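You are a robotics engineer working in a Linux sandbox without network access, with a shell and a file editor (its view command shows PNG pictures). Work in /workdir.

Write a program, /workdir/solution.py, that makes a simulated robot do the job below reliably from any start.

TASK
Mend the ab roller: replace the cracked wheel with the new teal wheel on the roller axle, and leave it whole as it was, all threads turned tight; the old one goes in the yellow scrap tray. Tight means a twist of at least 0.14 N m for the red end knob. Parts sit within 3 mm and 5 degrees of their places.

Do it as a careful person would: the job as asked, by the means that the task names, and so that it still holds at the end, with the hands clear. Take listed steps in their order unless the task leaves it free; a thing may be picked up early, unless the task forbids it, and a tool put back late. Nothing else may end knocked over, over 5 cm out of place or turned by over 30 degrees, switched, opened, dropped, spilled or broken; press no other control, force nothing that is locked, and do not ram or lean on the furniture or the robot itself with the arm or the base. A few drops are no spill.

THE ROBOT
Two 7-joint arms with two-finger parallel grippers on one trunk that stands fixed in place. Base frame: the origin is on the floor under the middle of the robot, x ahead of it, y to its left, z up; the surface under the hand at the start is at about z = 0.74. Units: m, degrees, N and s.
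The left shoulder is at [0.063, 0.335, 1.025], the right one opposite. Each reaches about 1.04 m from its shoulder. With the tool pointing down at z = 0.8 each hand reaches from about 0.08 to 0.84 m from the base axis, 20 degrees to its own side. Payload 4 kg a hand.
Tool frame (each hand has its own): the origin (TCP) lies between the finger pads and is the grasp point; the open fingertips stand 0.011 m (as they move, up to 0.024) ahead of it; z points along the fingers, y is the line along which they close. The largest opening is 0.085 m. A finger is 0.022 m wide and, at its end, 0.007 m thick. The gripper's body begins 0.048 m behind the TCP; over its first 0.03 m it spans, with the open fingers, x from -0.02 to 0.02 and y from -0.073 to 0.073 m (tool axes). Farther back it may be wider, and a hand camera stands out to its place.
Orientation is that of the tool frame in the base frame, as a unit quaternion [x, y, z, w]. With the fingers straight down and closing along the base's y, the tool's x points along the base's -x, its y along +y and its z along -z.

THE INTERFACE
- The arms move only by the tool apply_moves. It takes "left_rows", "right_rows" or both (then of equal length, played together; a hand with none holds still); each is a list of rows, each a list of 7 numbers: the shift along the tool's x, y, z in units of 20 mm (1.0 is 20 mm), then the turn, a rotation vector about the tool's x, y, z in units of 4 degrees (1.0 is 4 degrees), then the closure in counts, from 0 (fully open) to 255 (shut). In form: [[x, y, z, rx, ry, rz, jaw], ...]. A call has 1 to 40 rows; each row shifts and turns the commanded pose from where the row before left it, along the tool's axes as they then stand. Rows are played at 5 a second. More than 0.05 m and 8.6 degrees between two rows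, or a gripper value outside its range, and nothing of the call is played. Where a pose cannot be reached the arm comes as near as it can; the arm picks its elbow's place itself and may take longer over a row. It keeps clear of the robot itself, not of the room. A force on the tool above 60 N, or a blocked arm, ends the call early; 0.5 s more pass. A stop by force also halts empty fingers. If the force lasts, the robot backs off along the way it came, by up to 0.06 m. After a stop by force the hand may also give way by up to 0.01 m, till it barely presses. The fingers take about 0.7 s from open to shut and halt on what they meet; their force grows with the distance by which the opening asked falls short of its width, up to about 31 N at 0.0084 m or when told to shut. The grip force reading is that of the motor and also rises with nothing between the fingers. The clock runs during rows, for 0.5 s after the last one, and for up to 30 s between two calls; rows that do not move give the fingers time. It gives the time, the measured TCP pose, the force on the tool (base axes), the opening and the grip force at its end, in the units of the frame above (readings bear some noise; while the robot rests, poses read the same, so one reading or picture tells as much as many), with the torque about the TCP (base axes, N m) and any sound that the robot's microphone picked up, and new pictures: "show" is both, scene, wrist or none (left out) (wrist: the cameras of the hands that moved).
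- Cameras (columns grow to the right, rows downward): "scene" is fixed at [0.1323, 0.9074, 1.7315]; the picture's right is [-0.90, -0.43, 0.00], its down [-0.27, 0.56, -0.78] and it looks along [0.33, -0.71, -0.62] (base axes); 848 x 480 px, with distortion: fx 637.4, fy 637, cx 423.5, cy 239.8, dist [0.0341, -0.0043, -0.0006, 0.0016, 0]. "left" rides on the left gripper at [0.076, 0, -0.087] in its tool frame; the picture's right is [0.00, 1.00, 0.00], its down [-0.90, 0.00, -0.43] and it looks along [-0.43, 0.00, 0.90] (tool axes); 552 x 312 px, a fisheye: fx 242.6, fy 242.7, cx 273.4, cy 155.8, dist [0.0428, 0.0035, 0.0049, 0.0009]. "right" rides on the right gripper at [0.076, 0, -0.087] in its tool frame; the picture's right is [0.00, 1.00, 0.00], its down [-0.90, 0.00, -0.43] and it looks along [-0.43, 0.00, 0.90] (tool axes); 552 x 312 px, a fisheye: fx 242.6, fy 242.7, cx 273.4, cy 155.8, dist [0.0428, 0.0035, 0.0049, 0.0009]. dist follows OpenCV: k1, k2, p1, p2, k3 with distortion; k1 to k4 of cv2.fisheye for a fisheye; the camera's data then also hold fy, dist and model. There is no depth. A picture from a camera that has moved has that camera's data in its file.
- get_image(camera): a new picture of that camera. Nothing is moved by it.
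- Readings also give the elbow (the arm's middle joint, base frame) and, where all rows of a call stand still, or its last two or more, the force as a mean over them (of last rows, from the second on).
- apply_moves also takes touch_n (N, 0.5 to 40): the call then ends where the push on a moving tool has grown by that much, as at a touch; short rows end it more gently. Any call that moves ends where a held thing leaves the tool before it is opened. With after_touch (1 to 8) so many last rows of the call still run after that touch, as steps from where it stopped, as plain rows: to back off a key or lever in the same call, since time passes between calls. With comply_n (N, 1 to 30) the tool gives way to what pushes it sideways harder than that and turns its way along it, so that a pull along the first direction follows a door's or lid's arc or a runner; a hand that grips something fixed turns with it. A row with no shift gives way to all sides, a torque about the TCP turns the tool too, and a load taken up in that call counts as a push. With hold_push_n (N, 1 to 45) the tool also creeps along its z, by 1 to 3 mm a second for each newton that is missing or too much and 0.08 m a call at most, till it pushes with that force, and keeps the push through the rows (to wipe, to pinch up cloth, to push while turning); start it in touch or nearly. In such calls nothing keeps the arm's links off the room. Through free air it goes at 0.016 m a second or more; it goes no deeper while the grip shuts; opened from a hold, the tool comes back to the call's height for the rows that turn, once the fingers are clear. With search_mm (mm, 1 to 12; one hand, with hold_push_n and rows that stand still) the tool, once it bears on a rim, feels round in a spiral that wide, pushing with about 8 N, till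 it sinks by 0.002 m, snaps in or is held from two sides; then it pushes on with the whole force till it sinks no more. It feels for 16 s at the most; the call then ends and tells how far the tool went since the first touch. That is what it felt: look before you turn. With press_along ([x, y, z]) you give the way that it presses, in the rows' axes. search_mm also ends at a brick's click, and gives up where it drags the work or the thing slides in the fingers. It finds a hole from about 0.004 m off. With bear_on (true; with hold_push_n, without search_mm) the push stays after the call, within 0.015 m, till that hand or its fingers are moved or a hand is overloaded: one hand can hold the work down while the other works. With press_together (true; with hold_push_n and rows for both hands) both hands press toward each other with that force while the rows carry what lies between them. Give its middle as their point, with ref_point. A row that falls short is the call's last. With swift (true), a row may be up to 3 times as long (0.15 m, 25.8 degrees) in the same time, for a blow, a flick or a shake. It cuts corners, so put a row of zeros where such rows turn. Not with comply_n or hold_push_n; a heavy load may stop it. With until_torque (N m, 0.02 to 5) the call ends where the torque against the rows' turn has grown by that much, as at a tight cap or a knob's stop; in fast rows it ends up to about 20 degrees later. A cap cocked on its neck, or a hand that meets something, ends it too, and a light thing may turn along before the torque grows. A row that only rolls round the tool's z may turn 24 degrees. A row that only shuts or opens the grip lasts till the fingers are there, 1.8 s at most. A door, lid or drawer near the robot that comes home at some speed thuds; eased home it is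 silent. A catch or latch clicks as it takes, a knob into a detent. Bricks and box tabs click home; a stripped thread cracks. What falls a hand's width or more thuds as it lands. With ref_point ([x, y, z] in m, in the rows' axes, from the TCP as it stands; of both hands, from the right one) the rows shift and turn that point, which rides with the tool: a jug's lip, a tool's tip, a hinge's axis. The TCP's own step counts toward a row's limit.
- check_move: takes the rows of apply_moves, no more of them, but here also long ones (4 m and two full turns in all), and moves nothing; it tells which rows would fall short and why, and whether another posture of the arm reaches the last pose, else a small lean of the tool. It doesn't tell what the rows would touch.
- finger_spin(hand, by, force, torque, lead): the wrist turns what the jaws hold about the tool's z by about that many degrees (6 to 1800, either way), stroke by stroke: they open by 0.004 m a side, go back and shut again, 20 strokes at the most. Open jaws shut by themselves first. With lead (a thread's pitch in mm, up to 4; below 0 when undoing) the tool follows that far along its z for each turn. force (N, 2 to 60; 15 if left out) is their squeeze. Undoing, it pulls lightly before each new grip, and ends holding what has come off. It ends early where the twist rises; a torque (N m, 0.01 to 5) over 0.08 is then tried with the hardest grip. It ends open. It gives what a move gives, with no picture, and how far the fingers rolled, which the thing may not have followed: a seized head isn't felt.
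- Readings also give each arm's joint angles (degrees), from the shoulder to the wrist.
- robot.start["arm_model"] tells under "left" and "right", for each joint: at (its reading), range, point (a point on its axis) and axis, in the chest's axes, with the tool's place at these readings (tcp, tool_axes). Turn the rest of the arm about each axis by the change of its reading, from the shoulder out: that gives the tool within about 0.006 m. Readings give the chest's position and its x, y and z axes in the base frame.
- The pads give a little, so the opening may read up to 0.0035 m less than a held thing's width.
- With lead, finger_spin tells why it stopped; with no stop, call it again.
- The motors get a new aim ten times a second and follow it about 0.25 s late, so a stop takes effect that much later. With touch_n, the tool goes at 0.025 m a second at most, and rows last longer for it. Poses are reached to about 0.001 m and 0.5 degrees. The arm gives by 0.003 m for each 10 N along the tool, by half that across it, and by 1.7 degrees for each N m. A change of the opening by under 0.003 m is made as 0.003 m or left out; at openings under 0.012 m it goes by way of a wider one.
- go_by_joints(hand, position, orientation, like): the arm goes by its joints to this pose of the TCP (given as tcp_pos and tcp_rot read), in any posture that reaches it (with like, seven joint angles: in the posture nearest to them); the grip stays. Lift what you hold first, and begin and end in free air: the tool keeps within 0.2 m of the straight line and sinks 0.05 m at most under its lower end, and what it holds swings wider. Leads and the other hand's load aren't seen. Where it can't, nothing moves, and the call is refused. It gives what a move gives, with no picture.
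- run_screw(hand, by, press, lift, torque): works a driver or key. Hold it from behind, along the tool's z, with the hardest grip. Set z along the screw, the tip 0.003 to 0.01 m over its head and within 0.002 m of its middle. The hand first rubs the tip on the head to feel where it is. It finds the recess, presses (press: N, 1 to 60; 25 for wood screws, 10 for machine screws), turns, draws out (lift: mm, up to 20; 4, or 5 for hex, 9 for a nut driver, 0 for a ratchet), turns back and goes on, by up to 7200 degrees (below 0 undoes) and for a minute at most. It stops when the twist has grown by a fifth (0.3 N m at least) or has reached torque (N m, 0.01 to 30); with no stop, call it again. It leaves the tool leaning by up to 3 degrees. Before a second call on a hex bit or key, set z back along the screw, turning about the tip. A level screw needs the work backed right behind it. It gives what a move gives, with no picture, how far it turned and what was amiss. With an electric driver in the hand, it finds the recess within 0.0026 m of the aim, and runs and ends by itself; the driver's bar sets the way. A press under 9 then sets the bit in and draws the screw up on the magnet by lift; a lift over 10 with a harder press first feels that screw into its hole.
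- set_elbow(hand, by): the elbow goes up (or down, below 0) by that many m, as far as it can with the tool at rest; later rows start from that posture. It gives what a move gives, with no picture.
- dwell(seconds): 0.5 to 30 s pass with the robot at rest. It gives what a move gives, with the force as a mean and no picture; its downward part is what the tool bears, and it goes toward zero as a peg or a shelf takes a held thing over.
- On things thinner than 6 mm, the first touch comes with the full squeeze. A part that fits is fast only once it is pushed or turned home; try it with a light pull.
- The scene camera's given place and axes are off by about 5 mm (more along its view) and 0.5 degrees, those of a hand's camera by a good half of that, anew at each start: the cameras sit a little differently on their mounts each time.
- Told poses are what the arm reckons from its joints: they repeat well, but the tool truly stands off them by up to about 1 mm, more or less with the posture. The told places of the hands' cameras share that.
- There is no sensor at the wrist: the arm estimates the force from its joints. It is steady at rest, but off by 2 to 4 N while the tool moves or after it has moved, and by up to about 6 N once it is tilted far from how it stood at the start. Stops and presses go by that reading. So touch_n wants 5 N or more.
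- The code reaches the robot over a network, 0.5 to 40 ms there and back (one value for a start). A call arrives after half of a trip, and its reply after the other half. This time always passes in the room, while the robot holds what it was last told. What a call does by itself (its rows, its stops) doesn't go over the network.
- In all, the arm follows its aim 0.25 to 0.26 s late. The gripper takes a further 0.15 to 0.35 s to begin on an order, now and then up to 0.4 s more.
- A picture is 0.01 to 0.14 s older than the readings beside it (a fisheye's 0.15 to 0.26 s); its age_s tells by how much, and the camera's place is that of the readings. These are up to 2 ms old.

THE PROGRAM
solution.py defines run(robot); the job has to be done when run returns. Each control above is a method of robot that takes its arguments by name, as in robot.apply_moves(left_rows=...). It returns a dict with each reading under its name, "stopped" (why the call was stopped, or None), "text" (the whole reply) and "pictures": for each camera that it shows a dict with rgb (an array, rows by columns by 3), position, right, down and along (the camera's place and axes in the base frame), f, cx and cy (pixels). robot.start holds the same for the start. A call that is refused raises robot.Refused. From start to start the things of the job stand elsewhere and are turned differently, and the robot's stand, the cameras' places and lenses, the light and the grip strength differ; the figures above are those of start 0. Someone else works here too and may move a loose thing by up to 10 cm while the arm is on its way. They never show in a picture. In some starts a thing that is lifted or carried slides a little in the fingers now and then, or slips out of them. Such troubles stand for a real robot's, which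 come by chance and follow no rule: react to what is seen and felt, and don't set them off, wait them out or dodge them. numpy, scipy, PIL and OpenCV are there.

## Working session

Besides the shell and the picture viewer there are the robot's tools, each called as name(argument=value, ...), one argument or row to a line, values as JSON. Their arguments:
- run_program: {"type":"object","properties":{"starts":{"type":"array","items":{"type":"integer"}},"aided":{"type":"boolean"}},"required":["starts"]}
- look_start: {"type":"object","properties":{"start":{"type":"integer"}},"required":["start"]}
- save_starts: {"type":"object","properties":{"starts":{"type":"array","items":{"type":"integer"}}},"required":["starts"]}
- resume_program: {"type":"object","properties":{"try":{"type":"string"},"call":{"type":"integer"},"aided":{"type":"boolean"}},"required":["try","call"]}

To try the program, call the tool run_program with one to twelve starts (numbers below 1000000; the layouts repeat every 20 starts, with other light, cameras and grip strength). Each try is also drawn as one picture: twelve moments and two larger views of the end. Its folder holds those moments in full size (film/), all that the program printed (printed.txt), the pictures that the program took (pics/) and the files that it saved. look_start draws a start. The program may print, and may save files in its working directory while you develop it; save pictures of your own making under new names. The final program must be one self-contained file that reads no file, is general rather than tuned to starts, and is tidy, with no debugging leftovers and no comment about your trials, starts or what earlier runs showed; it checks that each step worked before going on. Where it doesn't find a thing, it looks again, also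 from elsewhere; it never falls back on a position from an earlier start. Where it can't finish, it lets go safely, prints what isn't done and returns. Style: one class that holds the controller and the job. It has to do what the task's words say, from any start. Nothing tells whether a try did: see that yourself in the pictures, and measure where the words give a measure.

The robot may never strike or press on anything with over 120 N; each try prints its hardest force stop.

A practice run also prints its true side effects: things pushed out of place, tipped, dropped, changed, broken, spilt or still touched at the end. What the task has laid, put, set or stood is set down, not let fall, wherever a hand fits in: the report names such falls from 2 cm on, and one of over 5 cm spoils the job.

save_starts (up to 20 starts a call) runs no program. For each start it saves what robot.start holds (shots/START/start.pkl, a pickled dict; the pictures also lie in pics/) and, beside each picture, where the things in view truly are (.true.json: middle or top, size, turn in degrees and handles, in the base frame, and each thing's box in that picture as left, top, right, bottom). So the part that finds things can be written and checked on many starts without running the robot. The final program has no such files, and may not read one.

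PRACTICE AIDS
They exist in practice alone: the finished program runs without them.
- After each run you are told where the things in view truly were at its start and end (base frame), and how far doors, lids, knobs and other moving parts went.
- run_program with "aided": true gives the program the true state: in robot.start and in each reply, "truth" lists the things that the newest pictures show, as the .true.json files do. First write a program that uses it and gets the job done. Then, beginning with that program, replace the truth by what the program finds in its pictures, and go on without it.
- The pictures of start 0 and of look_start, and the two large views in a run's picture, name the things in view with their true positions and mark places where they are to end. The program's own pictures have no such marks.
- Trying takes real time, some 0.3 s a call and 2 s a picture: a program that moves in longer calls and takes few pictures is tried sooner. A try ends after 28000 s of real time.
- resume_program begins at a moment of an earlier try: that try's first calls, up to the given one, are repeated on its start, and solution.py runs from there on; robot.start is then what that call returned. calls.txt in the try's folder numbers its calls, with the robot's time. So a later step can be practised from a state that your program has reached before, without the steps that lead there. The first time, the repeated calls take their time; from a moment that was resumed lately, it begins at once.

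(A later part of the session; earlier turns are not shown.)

run_program(
  starts=[100,101,102,103,104,105,106,107,108,109,110,111],
)

```text
start 100: the program ran to its end; ended at 842 s after 514 calls; force stops 0; side effects: none; picture: runs/024_start100/film.png
truly, at the start (base frame, m): teal wheel middle [0.578, 0.221, 0.765], turned 140.0 degrees; orange spacer middle [0.59, 0.03, 0.885], turned -90.0 degrees; teal wheel middle [0.59, 0.03, 0.909], turned -90.0 degrees; white collar middle [0.59, 0.03, 0.932], turned -90.0 degrees; black grip middle [0.59, 0.03, 0.98], turned -90.0 degrees; red end knob middle [0.59, 0.03, 1.033], turned -90.0 degrees; cracked wheel middle [0.59, 0.03, 0.861], turned -90.0 degrees; scrap top [0.6, -0.185, 0.752], turned -90.0 degrees; roller axle middle [0.59, 0.03, 0.894], turned -90.0 degrees
truly, at the end (base frame, m): teal wheel middle [0.591, 0.029, 0.861], turned 68.0 degrees; orange spacer middle [0.59, 0.029, 0.885], turned -161.0 degrees; teal wheel middle [0.591, 0.029, 0.909], turned -160.0 degrees; white collar middle [0.59, 0.029, 0.932], turned -161.0 degrees; black grip middle [0.59, 0.029, 0.98], turned -162.0 degrees; red end knob middle [0.59, 0.029, 1.033], turned -83.0 degrees; cracked wheel middle [0.601, -0.189, 0.769], turned -89.0 degrees; scrap top [0.6, -0.185, 0.752], turned -90.0 degrees; roller axle middle [0.59, 0.029, 0.894], turned -161.0 degrees; yellow scrap tray middle [0.6, -0.185, 0.762], turned -90.0 degrees; repair stand middle [0.59, 0.029, 0.773], turned -90.0 degrees; ab roller board middle [0.54, 0.03, 0.744], turned -90.0 degrees; leaflet middle [0.815, 0.03, 0.873], turned -90.0 degrees
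The roller is mended, its knob is tight and the cracked wheel lies in the tray.

start 101: the program ran to its end; ended at 806 s after 519 calls; force stops 0; side effects: none; picture: runs/024_start101/film.png
truly, at the start (base frame, m): teal wheel middle [0.506, 0.21, 0.765], turned 156.0 degrees; orange spacer middle [0.49, -0.07, 0.885], turned -90.0 degrees; teal wheel middle [0.49, -0.07, 0.909], turned -90.0 degrees; white collar middle [0.49, -0.07, 0.932], turned -90.0 degrees; black grip middle [0.49, -0.07, 0.98], turned -90.0 degrees; red end knob middle [0.49, -0.07, 1.033], turned -90.0 degrees; cracked wheel middle [0.49, -0.07, 0.861], turned -90.0 degrees; scrap top [0.5, -0.285, 0.752], turned -90.0 degrees; roller axle middle [0.49, -0.07, 0.894], turned -90.0 degrees; repair stand middle [0.49, -0.07, 0.773], turned -90.0 degrees; yellow scrap tray middle [0.5, -0.285, 0.762], turned -90.0 degrees; ab roller board middle [0.44, -0.07, 0.744], turned -90.0 degrees
truly, at the end (base frame, m): teal wheel middle [0.489, -0.071, 0.861], turned 115.0 degrees; teal wheel middle [0.489, -0.071, 0.909], turned -129.0 degrees; white collar middle [0.489, -0.071, 0.932], turned -129.0 degrees; black grip middle [0.489, -0.071, 0.98], turned -128.0 degrees; red end knob middle [0.489, -0.07, 1.033], turned -54.0 degrees; cracked wheel middle [0.504, -0.29, 0.769], turned -88.0 degrees; scrap top [0.5, -0.285, 0.752], turned -90.0 degrees; roller axle middle [0.489, -0.07, 0.894], turned -129.0 degrees; yellow scrap tray middle [0.5, -0.285, 0.762], turned -90.0 degrees; repair stand middle [0.49, -0.07, 0.773], turned -90.0 degrees; ab roller board middle [0.44, -0.07, 0.744], turned -90.0 degrees; leaflet middle [0.715, -0.07, 0.873],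 turned -90.0 degrees
new wheel: it is not where it was; trying again
The roller is mended, its knob is tight and the cracked wheel lies in the tray.

start 102: the program ran to its end; ended at 810 s after 508 calls; force stops 0; side effects: none; picture: runs/024_start102/film.png
truly, at the start (base frame, m): teal wheel middle [0.56, 0.264, 0.765], turned 178.0 degrees; orange spacer middle [0.54, 0.03, 0.885], turned -90.0 degrees; teal wheel middle [0.54, 0.03, 0.909], turned -90.0 degrees; white collar middle [0.54, 0.03, 0.932], turned -90.0 degrees; black grip middle [0.54, 0.03, 0.98], turned -90.0 degrees; red end knob middle [0.54, 0.03, 1.033], turned -90.0 degrees; cracked wheel middle [0.54, 0.03, 0.861], turned -90.0 degrees; scrap top [0.55, -0.185, 0.752], turned -90.0 degrees; roller axle middle [0.54, 0.03, 0.894], turned -90.0 degrees; yellow scrap tray middle [0.55, -0.185, 0.762], turned -90.0 degrees; repair stand middle [0.54, 0.03, 0.773], turned -90.0 degrees; ab roller board middle [0.49, 0.03, 0.744], turned -90.0 degrees
truly, at the end (base frame, m): teal wheel middle [0.539, 0.029, 0.861], turned 124.0 degrees; teal wheel middle [0.538, 0.029, 0.909], turned -143.0 degrees; white collar middle [0.539, 0.03, 0.932], turned -142.0 degrees; black grip middle [0.538, 0.03, 0.98], turned -141.0 degrees; red end knob middle [0.539, 0.029, 1.033], turned -64.0 degrees; cracked wheel middle [0.553, -0.191, 0.769], turned -89.0 degrees; scrap top [0.55, -0.185, 0.752], turned -90.0 degrees; roller axle middle [0.539, 0.029, 0.894], turned -142.0 degrees; yellow scrap tray middle [0.55, -0.185, 0.762], turned -90.0 degrees; repair stand middle [0.539, 0.03, 0.773], turned -90.0 degrees; ab roller board middle [0.49, 0.03, 0.744],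 turned -90.0 degrees; leaflet middle [0.767, 0.03, 0.873], turned -90.0 degrees
The roller is mended, its knob is tight and the cracked wheel lies in the tray.

start 103: the program ran to its end; ended at 826 s after 517 calls; force stops 0; side effects: none; picture: runs/024_start103/film.png
truly, at the start (base frame, m): teal wheel middle [0.517, 0.311, 0.765], turned 96.0 degrees; orange spacer middle [0.54, 0.08, 0.885], turned -90.0 degrees; teal wheel middle [0.54, 0.08, 0.909], turned -90.0 degrees; white collar middle [0.54, 0.08, 0.932], turned -90.0 degrees; black grip middle [0.54, 0.08, 0.98], turned -90.0 degrees; red end knob middle [0.54, 0.08, 1.033], turned -90.0 degrees; cracked wheel middle [0.54, 0.08, 0.861], turned -90.0 degrees; scrap top [0.55, -0.135, 0.752], turned -90.0 degrees; roller axle middle [0.54, 0.08, 0.894], turned -90.0 degrees; yellow scrap tray middle [0.55, -0.135, 0.762], turned -90.0 degrees; repair stand middle [0.54, 0.08, 0.773], turned -90.0 degrees; ab roller board middle [0.49, 0.08, 0.744], turned -90.0 degrees
truly, at the end (base frame, m): teal wheel middle [0.54, 0.08, 0.861], turned 54.0 degrees; orange spacer middle [0.54, 0.08, 0.885], turned -131.0 degrees; teal wheel middle [0.539, 0.079, 0.909], turned -131.0 degrees; white collar middle [0.54, 0.079, 0.932], turned -131.0 degrees; black grip middle [0.54, 0.08, 0.98], turned -131.0 degrees; red end knob middle [0.54, 0.08, 1.033], turned -53.0 degrees; cracked wheel middle [0.552, -0.136, 0.769], turned -90.0 degrees; scrap top [0.55, -0.135, 0.752], turned -90.0 degrees; roller axle middle [0.54, 0.08, 0.894], turned -131.0 degrees; yellow scrap tray middle [0.55, -0.135, 0.762], turned -90.0 degrees; repair stand middle [0.54, 0.08, 0.773],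 turned -90.0 degrees; ab roller board middle [0.49, 0.08, 0.744], turned -90.0 degrees; leaflet middle [0.765, 0.08, 0.873], turned -90.0 degrees
The roller is mended, its knob is tight and the cracked wheel lies in the tray.

start 104: the program ran to its end; ended at 792 s after 521 calls; force stops 0; side effects: none; picture: runs/024_start104/film.png
truly, at the start (base frame, m): teal wheel middle [0.414, 0.105, 0.765], turned -171.0 degrees; orange spacer middle [0.49, -0.12, 0.885], turned -90.0 degrees; teal wheel middle [0.49, -0.12, 0.909], turned -90.0 degrees; white collar middle [0.49, -0.12, 0.932], turned -90.0 degrees; black grip middle [0.49, -0.12, 0.98], turned -90.0 degrees; red end knob middle [0.49, -0.12, 1.033], turned -90.0 degrees; cracked wheel middle [0.49, -0.12, 0.861], turned -90.0 degrees; scrap top [0.5, -0.335, 0.752], turned -90.0 degrees; roller axle middle [0.49, -0.12, 0.894], turned -90.0 degrees; repair stand middle [0.49, -0.12, 0.773], turned -90.0 degrees; ab roller board middle [0.44, -0.12, 0.744], turned -90.0 degrees; leaflet middle [0.715, -0.12, 0.873], turned -90.0 degrees
truly, at the end (base frame, m): teal wheel middle [0.488, -0.121, 0.861], turned 150.0 degrees; orange spacer middle [0.49, -0.12, 0.885], turned -126.0 degrees; teal wheel middle [0.488, -0.12, 0.909], turned -126.0 degrees; white collar middle [0.489, -0.121, 0.932], turned -126.0 degrees; black grip middle [0.489, -0.12, 0.98], turned -128.0 degrees; red end knob middle [0.489, -0.121, 1.033], turned -52.0 degrees; cracked wheel middle [0.502, -0.341, 0.769], turned -87.0 degrees; scrap top [0.5, -0.335, 0.752], turned -90.0 degrees; roller axle middle [0.489, -0.121, 0.894], turned -126.0 degrees; yellow scrap tray middle [0.5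, -0.335, 0.762], turned -90.0 degrees; repair stand middle [0.489, -0.12, 0.773], turned -90.0 degrees; ab roller board middle [0.44, -0.12, 0.744], turned -90.0 degrees; leaflet middle [0.715, -0.12, 0.873], turned -90.0 degrees
The roller is mended, its knob is tight and the cracked wheel lies in the tray.

start 105: the program ran to its end; ended at 826 s after 516 calls; force stops 0; side effects: none; picture: runs/024_start105/film.png
truly, at the start (base frame, m): teal wheel middle [0.534, 0.223, 0.765], turned -126.0 degrees; orange spacer middle [0.59, 0.03, 0.885], turned -90.0 degrees; teal wheel middle [0.59, 0.03, 0.909], turned -90.0 degrees; white collar middle [0.59, 0.03, 0.932], turned -90.0 degrees; black grip middle [0.59, 0.03, 0.98], turned -90.0 degrees; red end knob middle [0.59, 0.03, 1.033], turned -90.0 degrees; cracked wheel middle [0.59, 0.03, 0.861], turned -90.0 degrees; scrap top [0.6, -0.185, 0.752], turned -90.0 degrees; roller axle middle [0.59, 0.03, 0.894], turned -90.0 degrees; ab roller board middle [0.54, 0.03, 0.744], turned -90.0 degrees; repair stand middle [0.59, 0.03, 0.773], turned -90.0 degrees
truly, at the end (base frame, m): teal wheel middle [0.59, 0.029, 0.861], turned -161.0 degrees; teal wheel middle [0.589, 0.029, 0.909], turned -123.0 degrees; white collar middle [0.59, 0.029, 0.932], turned -124.0 degrees; black grip middle [0.589, 0.029, 0.98], turned -124.0 degrees; red end knob middle [0.59, 0.029, 1.033], turned -46.0 degrees; cracked wheel middle [0.602, -0.192, 0.769], turned -89.0 degrees; scrap top [0.6, -0.185, 0.752], turned -90.0 degrees; roller axle middle [0.59, 0.029, 0.894], turned -124.0 degrees; yellow scrap tray middle [0.6, -0.185, 0.762], turned -90.0 degrees; repair stand middle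 [0.59, 0.03, 0.773], turned -90.0 degrees; ab roller board middle [0.54, 0.03, 0.744], turned -90.0 degrees; leaflet middle [0.815, 0.03, 0.873], turned -90.0 degrees
The roller is mended, its knob is tight and the cracked wheel lies in the tray.

start 106: the program ran to its end; ended at 816 s after 512 calls; force stops 0; side effects: none; picture: runs/024_start106/film.png
truly, at the start (base frame, m): teal wheel middle [0.659, 0.285, 0.765], turned 179.0 degrees; orange spacer middle [0.64, -0.02, 0.885], turned -90.0 degrees; teal wheel middle [0.64, -0.02, 0.909], turned -90.0 degrees; white collar middle [0.64, -0.02, 0.932], turned -90.0 degrees; black grip middle [0.64, -0.02, 0.98], turned -90.0 degrees; red end knob middle [0.64, -0.02, 1.033], turned -90.0 degrees; cracked wheel middle [0.64, -0.02, 0.861], turned -90.0 degrees; scrap top [0.65, -0.235, 0.752], turned -90.0 degrees
truly, at the end (base frame, m): teal wheel middle [0.64, -0.02, 0.861], turned 114.0 degrees; orange spacer middle [0.64, -0.021, 0.885], turned -154.0 degrees; teal wheel middle [0.641, -0.02, 0.909], turned -154.0 degrees; white collar middle [0.64, -0.02, 0.932], turned -154.0 degrees; black grip middle [0.64, -0.019, 0.98], turned -155.0 degrees; red end knob middle [0.64, -0.02, 1.033], turned -75.0 degrees; cracked wheel middle [0.653, -0.24, 0.769], turned -90.0 degrees; scrap top [0.65, -0.235, 0.752], turned -90.0 degrees; roller axle middle [0.64, -0.02, 0.894], turned -155.0 degrees; yellow scrap tray middle [0.65, -0.235, 0.762], turned -90.0 degrees; repair stand middle [0.64, -0.02, 0.773], turned -90.0 degrees; ab roller board middle [0.59, -0.02, 0.744], turned -90.0 degrees; leaflet middle [0.865, -0.02, 0.873], turned -90.0 degrees
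The roller is mended, its knob is tight and the cracked wheel lies in the tray.

start 107: the program ran to its end; ended at 799 s after 529 calls; force stops 0; side effects: none; picture: runs/024_start107/film.png
truly, at the start (base frame, m): teal wheel middle [0.502, 0.22, 0.765], turned 25.0 degrees; orange spacer middle [0.49, -0.07, 0.885], turned -90.0 degrees; teal wheel middle [0.49, -0.07, 0.909], turned -90.0 degrees; white collar middle [0.49, -0.07, 0.932], turned -90.0 degrees; black grip middle [0.49, -0.07, 0.98], turned -90.0 degrees; red end knob middle [0.49, -0.07, 1.033], turned -90.0 degrees; cracked wheel middle [0.49, -0.07, 0.861], turned -90.0 degrees; scrap top [0.5, -0.285, 0.752], turned -90.0 degrees; roller axle middle [0.49, -0.07, 0.894], turned -90.0 degrees
truly, at the end (base frame, m): teal wheel middle [0.49, -0.071, 0.861], turned -18.0 degrees; orange spacer middle [0.489, -0.071, 0.885], turned -132.0 degrees; teal wheel middle [0.489, -0.071, 0.909], turned -131.0 degrees; white collar middle [0.49, -0.071, 0.932], turned -125.0 degrees; black grip middle [0.49, -0.07, 0.98], turned -131.0 degrees; red end knob middle [0.49, -0.071, 1.033], turned -55.0 degrees; cracked wheel middle [0.502, -0.291, 0.769], turned -88.0 degrees; scrap top [0.5, -0.285, 0.752], turned -90.0 degrees; roller axle middle [0.49, -0.071, 0.894], turned -130.0 degrees; yellow scrap tray middle [0.5, -0.285, 0.762], turned -90.0 degrees; repair stand middle [0.49, -0.07, 0.773], turned -90.0 degrees; ab roller board middle [0.44, -0.07, 0.744], turned -90.0 degrees; leaflet middle [0.715, -0.07, 0.873], turned -90.0 degrees
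collar: it is not where it was; trying again
The roller is mended, its knob is tight and the cracked wheel lies in the tray.

start 108: the program ran to its end; ended at 818 s after 530 calls; force stops 0; side effects: none; picture: runs/024_start108/film.png
truly, at the start (base frame, m): teal wheel middle [0.476, 0.28, 0.765], turned 13.0 degrees; orange spacer middle [0.49, -0.02, 0.885], turned -90.0 degrees; teal wheel middle [0.49, -0.02, 0.909], turned -90.0 degrees; white collar middle [0.49, -0.02, 0.932], turned -90.0 degrees; black grip middle [0.49, -0.02, 0.98], turned -90.0 degrees; red end knob middle [0.49, -0.02, 1.033], turned -90.0 degrees; cracked wheel middle [0.49, -0.02, 0.861], turned -90.0 degrees; scrap top [0.5, -0.235, 0.752], turned -90.0 degrees; roller axle middle [0.49, -0.02, 0.894], turned -90.0 degrees; yellow scrap tray middle [0.5, -0.235, 0.762], turned -90.0 degrees; repair stand middle [0.49, -0.02, 0.773], turned -90.0 degrees; ab roller board middle [0.44, -0.02, 0.744], turned -90.0 degrees
truly, at the end (base frame, m): teal wheel middle [0.489, -0.019, 0.861], turned -29.0 degrees; teal wheel middle [0.489, -0.019, 0.909], turned -132.0 degrees; white collar middle [0.49, -0.019, 0.932], turned -133.0 degrees; black grip middle [0.49, -0.019, 0.98], turned -132.0 degrees; red end knob middle [0.49, -0.019, 1.033], turned -54.0 degrees; cracked wheel middle [0.504, -0.238, 0.769], turned -88.0 degrees; scrap top [0.5, -0.235, 0.752], turned -90.0 degrees; roller axle middle [0.49, -0.019, 0.894], turned -131.0 degrees; yellow scrap tray middle [0.5, -0.235, 0.762], turned -90.0 degrees; repair stand middle [0.49, -0.02, 0.773], turned -90.0 degrees; ab roller board middle [0.44, -0.02, 0.744], turned -90.0 degrees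; leaflet middle [0.715, -0.02, 0.873], turned -90.0 degrees
upper wheel: it is not where it was; trying again
The roller is mended, its knob is tight and the cracked wheel lies in the tray.

start 109: the program ran to its end; ended at 813 s after 521 calls; force stops 0; side effects: none; picture: runs/024_start109/film.png
truly, at the start (base frame, m): teal wheel middle [0.426, 0.267, 0.765], turned -153.0 degrees; teal wheel middle [0.49, 0.03, 0.909], turned -90.0 degrees; white collar middle [0.49, 0.03, 0.932], turned -90.0 degrees; black grip middle [0.49, 0.03, 0.98], turned -90.0 degrees; red end knob middle [0.49, 0.03, 1.033], turned -90.0 degrees; cracked wheel middle [0.49, 0.03, 0.861], turned -90.0 degrees; scrap top [0.5, -0.185, 0.752], turned -90.0 degrees; roller axle middle [0.49, 0.03, 0.894], turned -90.0 degrees
truly, at the end (base frame, m): teal wheel middle [0.49, 0.029, 0.861], turned 156.0 degrees; teal wheel middle [0.49, 0.029, 0.909], turned -132.0 degrees; white collar middle [0.489, 0.029, 0.932], turned -134.0 degrees; black grip middle [0.489, 0.03, 0.98], turned -133.0 degrees; red end knob middle [0.49, 0.029, 1.033], turned -54.0 degrees; cracked wheel middle [0.502, -0.189, 0.769], turned -90.0 degrees; scrap top [0.5, -0.185, 0.752], turned -90.0 degrees; roller axle middle [0.49, 0.029, 0.894], turned -132.0 degrees; yellow scrap tray middle [0.5, -0.185, 0.762], turned -90.0 degrees; repair stand middle [0.49, 0.03, 0.773], turned -90.0 degrees; ab roller board middle [0.44, 0.03, 0.744], turned -90.0 degrees; leaflet middle [0.717, 0.032, 0.873], turned -90.0 degrees
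new wheel: it slipped out of the fingers; trying again
The roller is mended, its knob is tight and the cracked wheel lies in the tray.

start 110: the program ran to its end; ended at 814 s after 523 calls; force stops 0; side effects: none; picture: runs/024_start110/film.png
truly, at the start (base frame, m): teal wheel middle [0.522, 0.205, 0.765], turned -86.0 degrees; orange spacer middle [0.49, 0.03, 0.885], turned -90.0 degrees; teal wheel middle [0.49, 0.03, 0.909], turned -90.0 degrees; white collar middle [0.49, 0.03, 0.932], turned -90.0 degrees; black grip middle [0.49, 0.03, 0.98], turned -90.0 degrees; red end knob middle [0.49, 0.03, 1.033], turned -90.0 degrees; cracked wheel middle [0.49, 0.03, 0.861], turned -90.0 degrees; scrap top [0.5, -0.185, 0.752], turned -90.0 degrees; roller axle middle [0.49, 0.03, 0.894], turned -90.0 degrees; yellow scrap tray middle [0.5, -0.185, 0.762], turned -90.0 degrees; repair stand middle [0.49, 0.03, 0.773], turned -90.0 degrees; ab roller board middle [0.44, 0.03, 0.744], turned -90.0 degrees; leaflet middle [0.715, 0.03, 0.873], turned -90.0 degrees
truly, at the end (base frame, m): teal wheel middle [0.489, 0.029, 0.861], turned -129.0 degrees; teal wheel middle [0.489, 0.029, 0.909], turned -134.0 degrees; white collar middle [0.49, 0.029, 0.932], turned -130.0 degrees; black grip middle [0.489, 0.03, 0.98], turned -132.0 degrees; red end knob middle [0.489, 0.029, 1.033], turned -55.0 degrees; cracked wheel middle [0.498, -0.189, 0.769], turned -87.0 degrees; scrap top [0.5, -0.185, 0.752], turned -90.0 degrees; roller axle middle [0.489, 0.029, 0.894], turned -130.0 degrees; yellow scrap tray middle [0.5, -0.185, 0.762], turned -90.0 degrees; repair stand middle [0.49, 0.03, 0.773], turned -90.0 degrees; ab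 roller board middle [0.44, 0.03, 0.744], turned -90.0 degrees; leaflet middle [0.715, 0.03, 0.873], turned -90.0 degrees
upper wheel: it slipped out of the fingers; trying again
The roller is mended, its knob is tight and the cracked wheel lies in the tray.

start 111: the program ran to its end; ended at 815 s after 499 calls; force stops 0; side effects: none; picture: runs/024_start111/film.png
truly, at the start (base frame, m): teal wheel middle [0.519, 0.206, 0.765], turned -41.0 degrees; orange spacer middle [0.59, -0.07, 0.885], turned -90.0 degrees; teal wheel middle [0.59, -0.07, 0.909], turned -90.0 degrees; white collar middle [0.59, -0.07, 0.932], turned -90.0 degrees; black grip middle [0.59, -0.07, 0.98], turned -90.0 degrees; red end knob middle [0.59, -0.07, 1.033], turned -90.0 degrees; cracked wheel middle [0.59, -0.07, 0.861], turned -90.0 degrees; scrap top [0.6, -0.285, 0.752], turned -90.0 degrees; roller axle middle [0.59, -0.07, 0.894], turned -90.0 degrees; yellow scrap tray middle [0.6, -0.285, 0.762], turned -90.0 degrees; ab roller board middle [0.54, -0.07, 0.744], turned -90.0 degrees; repair stand middle [0.59, -0.07, 0.773], turned -90.0 degrees
truly, at the end (base frame, m): teal wheel middle [0.59, -0.07, 0.861], turned -153.0 degrees; orange spacer middle [0.59, -0.071, 0.885], turned 158.0 degrees; teal wheel middle [0.59, -0.07, 0.909], turned 158.0 degrees; white collar middle [0.59, -0.07, 0.932], turned 158.0 degrees; black grip middle [0.59, -0.07, 0.98], turned 158.0 degrees; red end knob middle [0.59, -0.07, 1.033], turned -127.0 degrees; cracked wheel middle [0.604, -0.289, 0.769], turned -89.0 degrees; scrap top [0.6, -0.285, 0.752], turned -90.0 degrees; roller axle middle [0.59, -0.07, 0.894], turned 158.0 degrees; yellow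 scrap tray middle [0.6, -0.285, 0.762], turned -90.0 degrees; repair stand middle [0.59, -0.071, 0.773], turned -90.0 degrees; ab roller board middle [0.54, -0.07, 0.744], turned -90.0 degrees; leaflet middle [0.815, -0.07, 0.873], turned -90.0 degrees
The roller is mended, its knob is tight and the cracked wheel lies in the tray.
```

View /workdir/runs/024_start110/film.png

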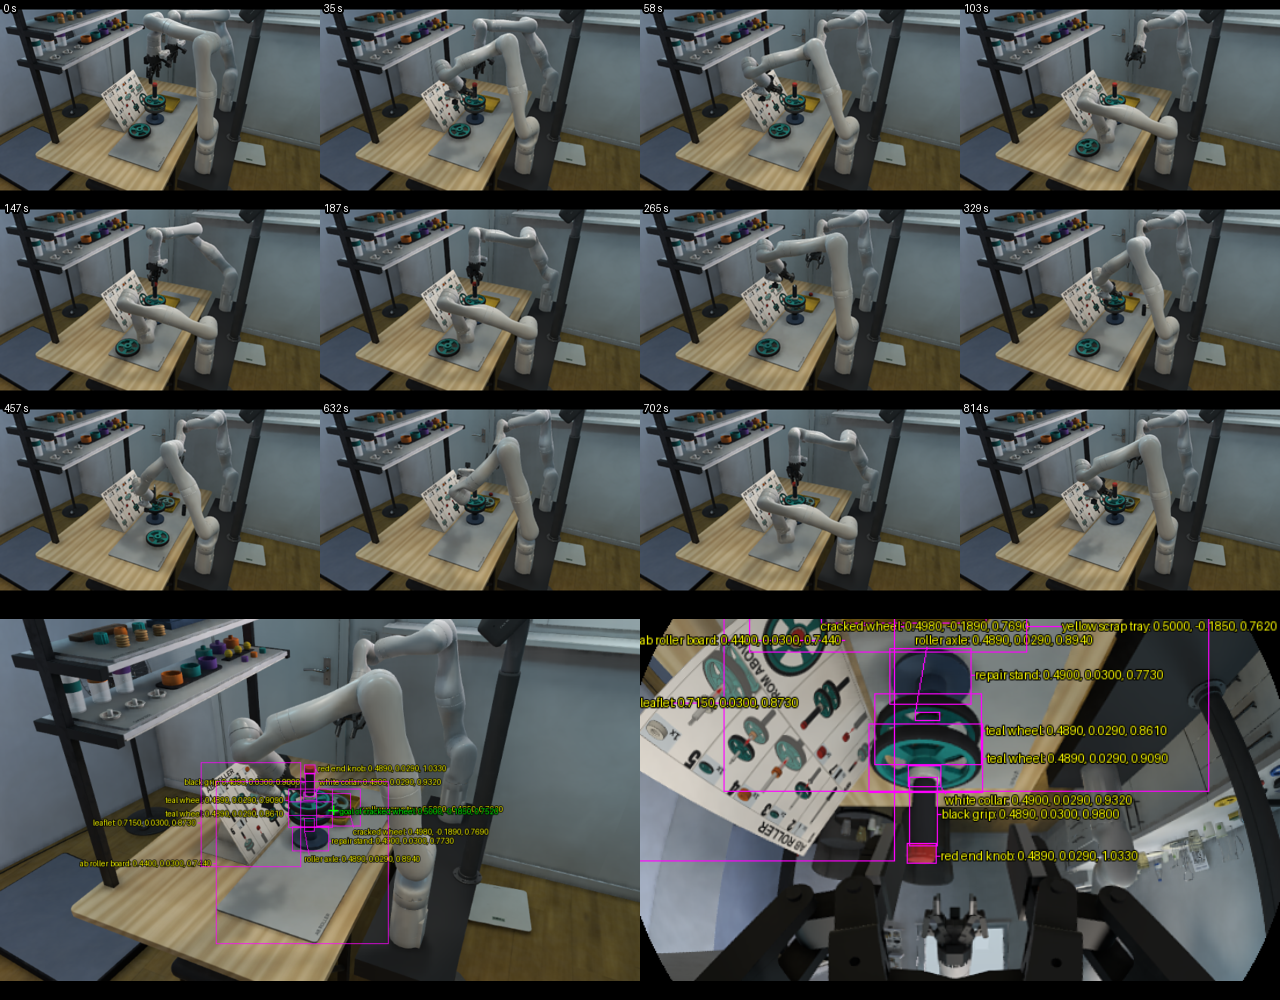

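```bash
cd /workdir && ls runs/024_start110 runs/024_start110/film; ls runs/024_start110/pics | tail -4; cat dev/mont.py
```

```text
runs/024_start110:
calls.txt
film
film.png
pics
printed.txt
solution.py

runs/024_start110/film:
00_0s.png
01_35s.png
02_58s.png
03_103s.png
04_147s.png
05_187s.png
06_265s.png
07_329s.png
08_457s.png
09_632s.png
10_702s.png
11_814s.png
573_left.json
573_left.png
575_right.json
575_right.png
import sys, pickle, numpy as np
from PIL import Image
def load(f):
    if f.endswith('.pkl'): return Image.fromarray(pickle.load(open(f,'rb'))['pic']['rgb'])
    return Image.open(f).convert('RGB')
# usage: mont.py out cols scale file[:l,t,r,b] ...
out, cols, sc = sys.argv[1], int(sys.argv[2]), float(sys.argv[3])
ims=[]
for a in sys.argv[4:]:
    f,*c=a.split(':'); im=load(f)
    if c: im=im.crop([int(v) for v in c[0].split(',')])
    s=float(c[1]) if len(c)>1 else sc
    ims.append(im.resize((int(im.width*s),int(im.height*s)),Image.BICUBIC))
w=max(i.width for i in ims); h=max(i.height for i in ims)
M=Image.new('RGB',(w*cols,h*((len(ims)+cols-1)//cols)))
for k,i in enumerate(ims): M.paste(i,((k%cols)*w,(k//cols)*h))
M.save(out)
```

```bash
cd /workdir && F=""; for s in 100 101 102 103 104 105 106 107 108 109 110 111; do f=$(ls runs/024_start$s/pics/*_right.png | tail -1); F="$F $f:170,0,380,230"; done; python dev/mont.py /tmp/m.png 6 1.1 $F
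```

```text
(no output)
```

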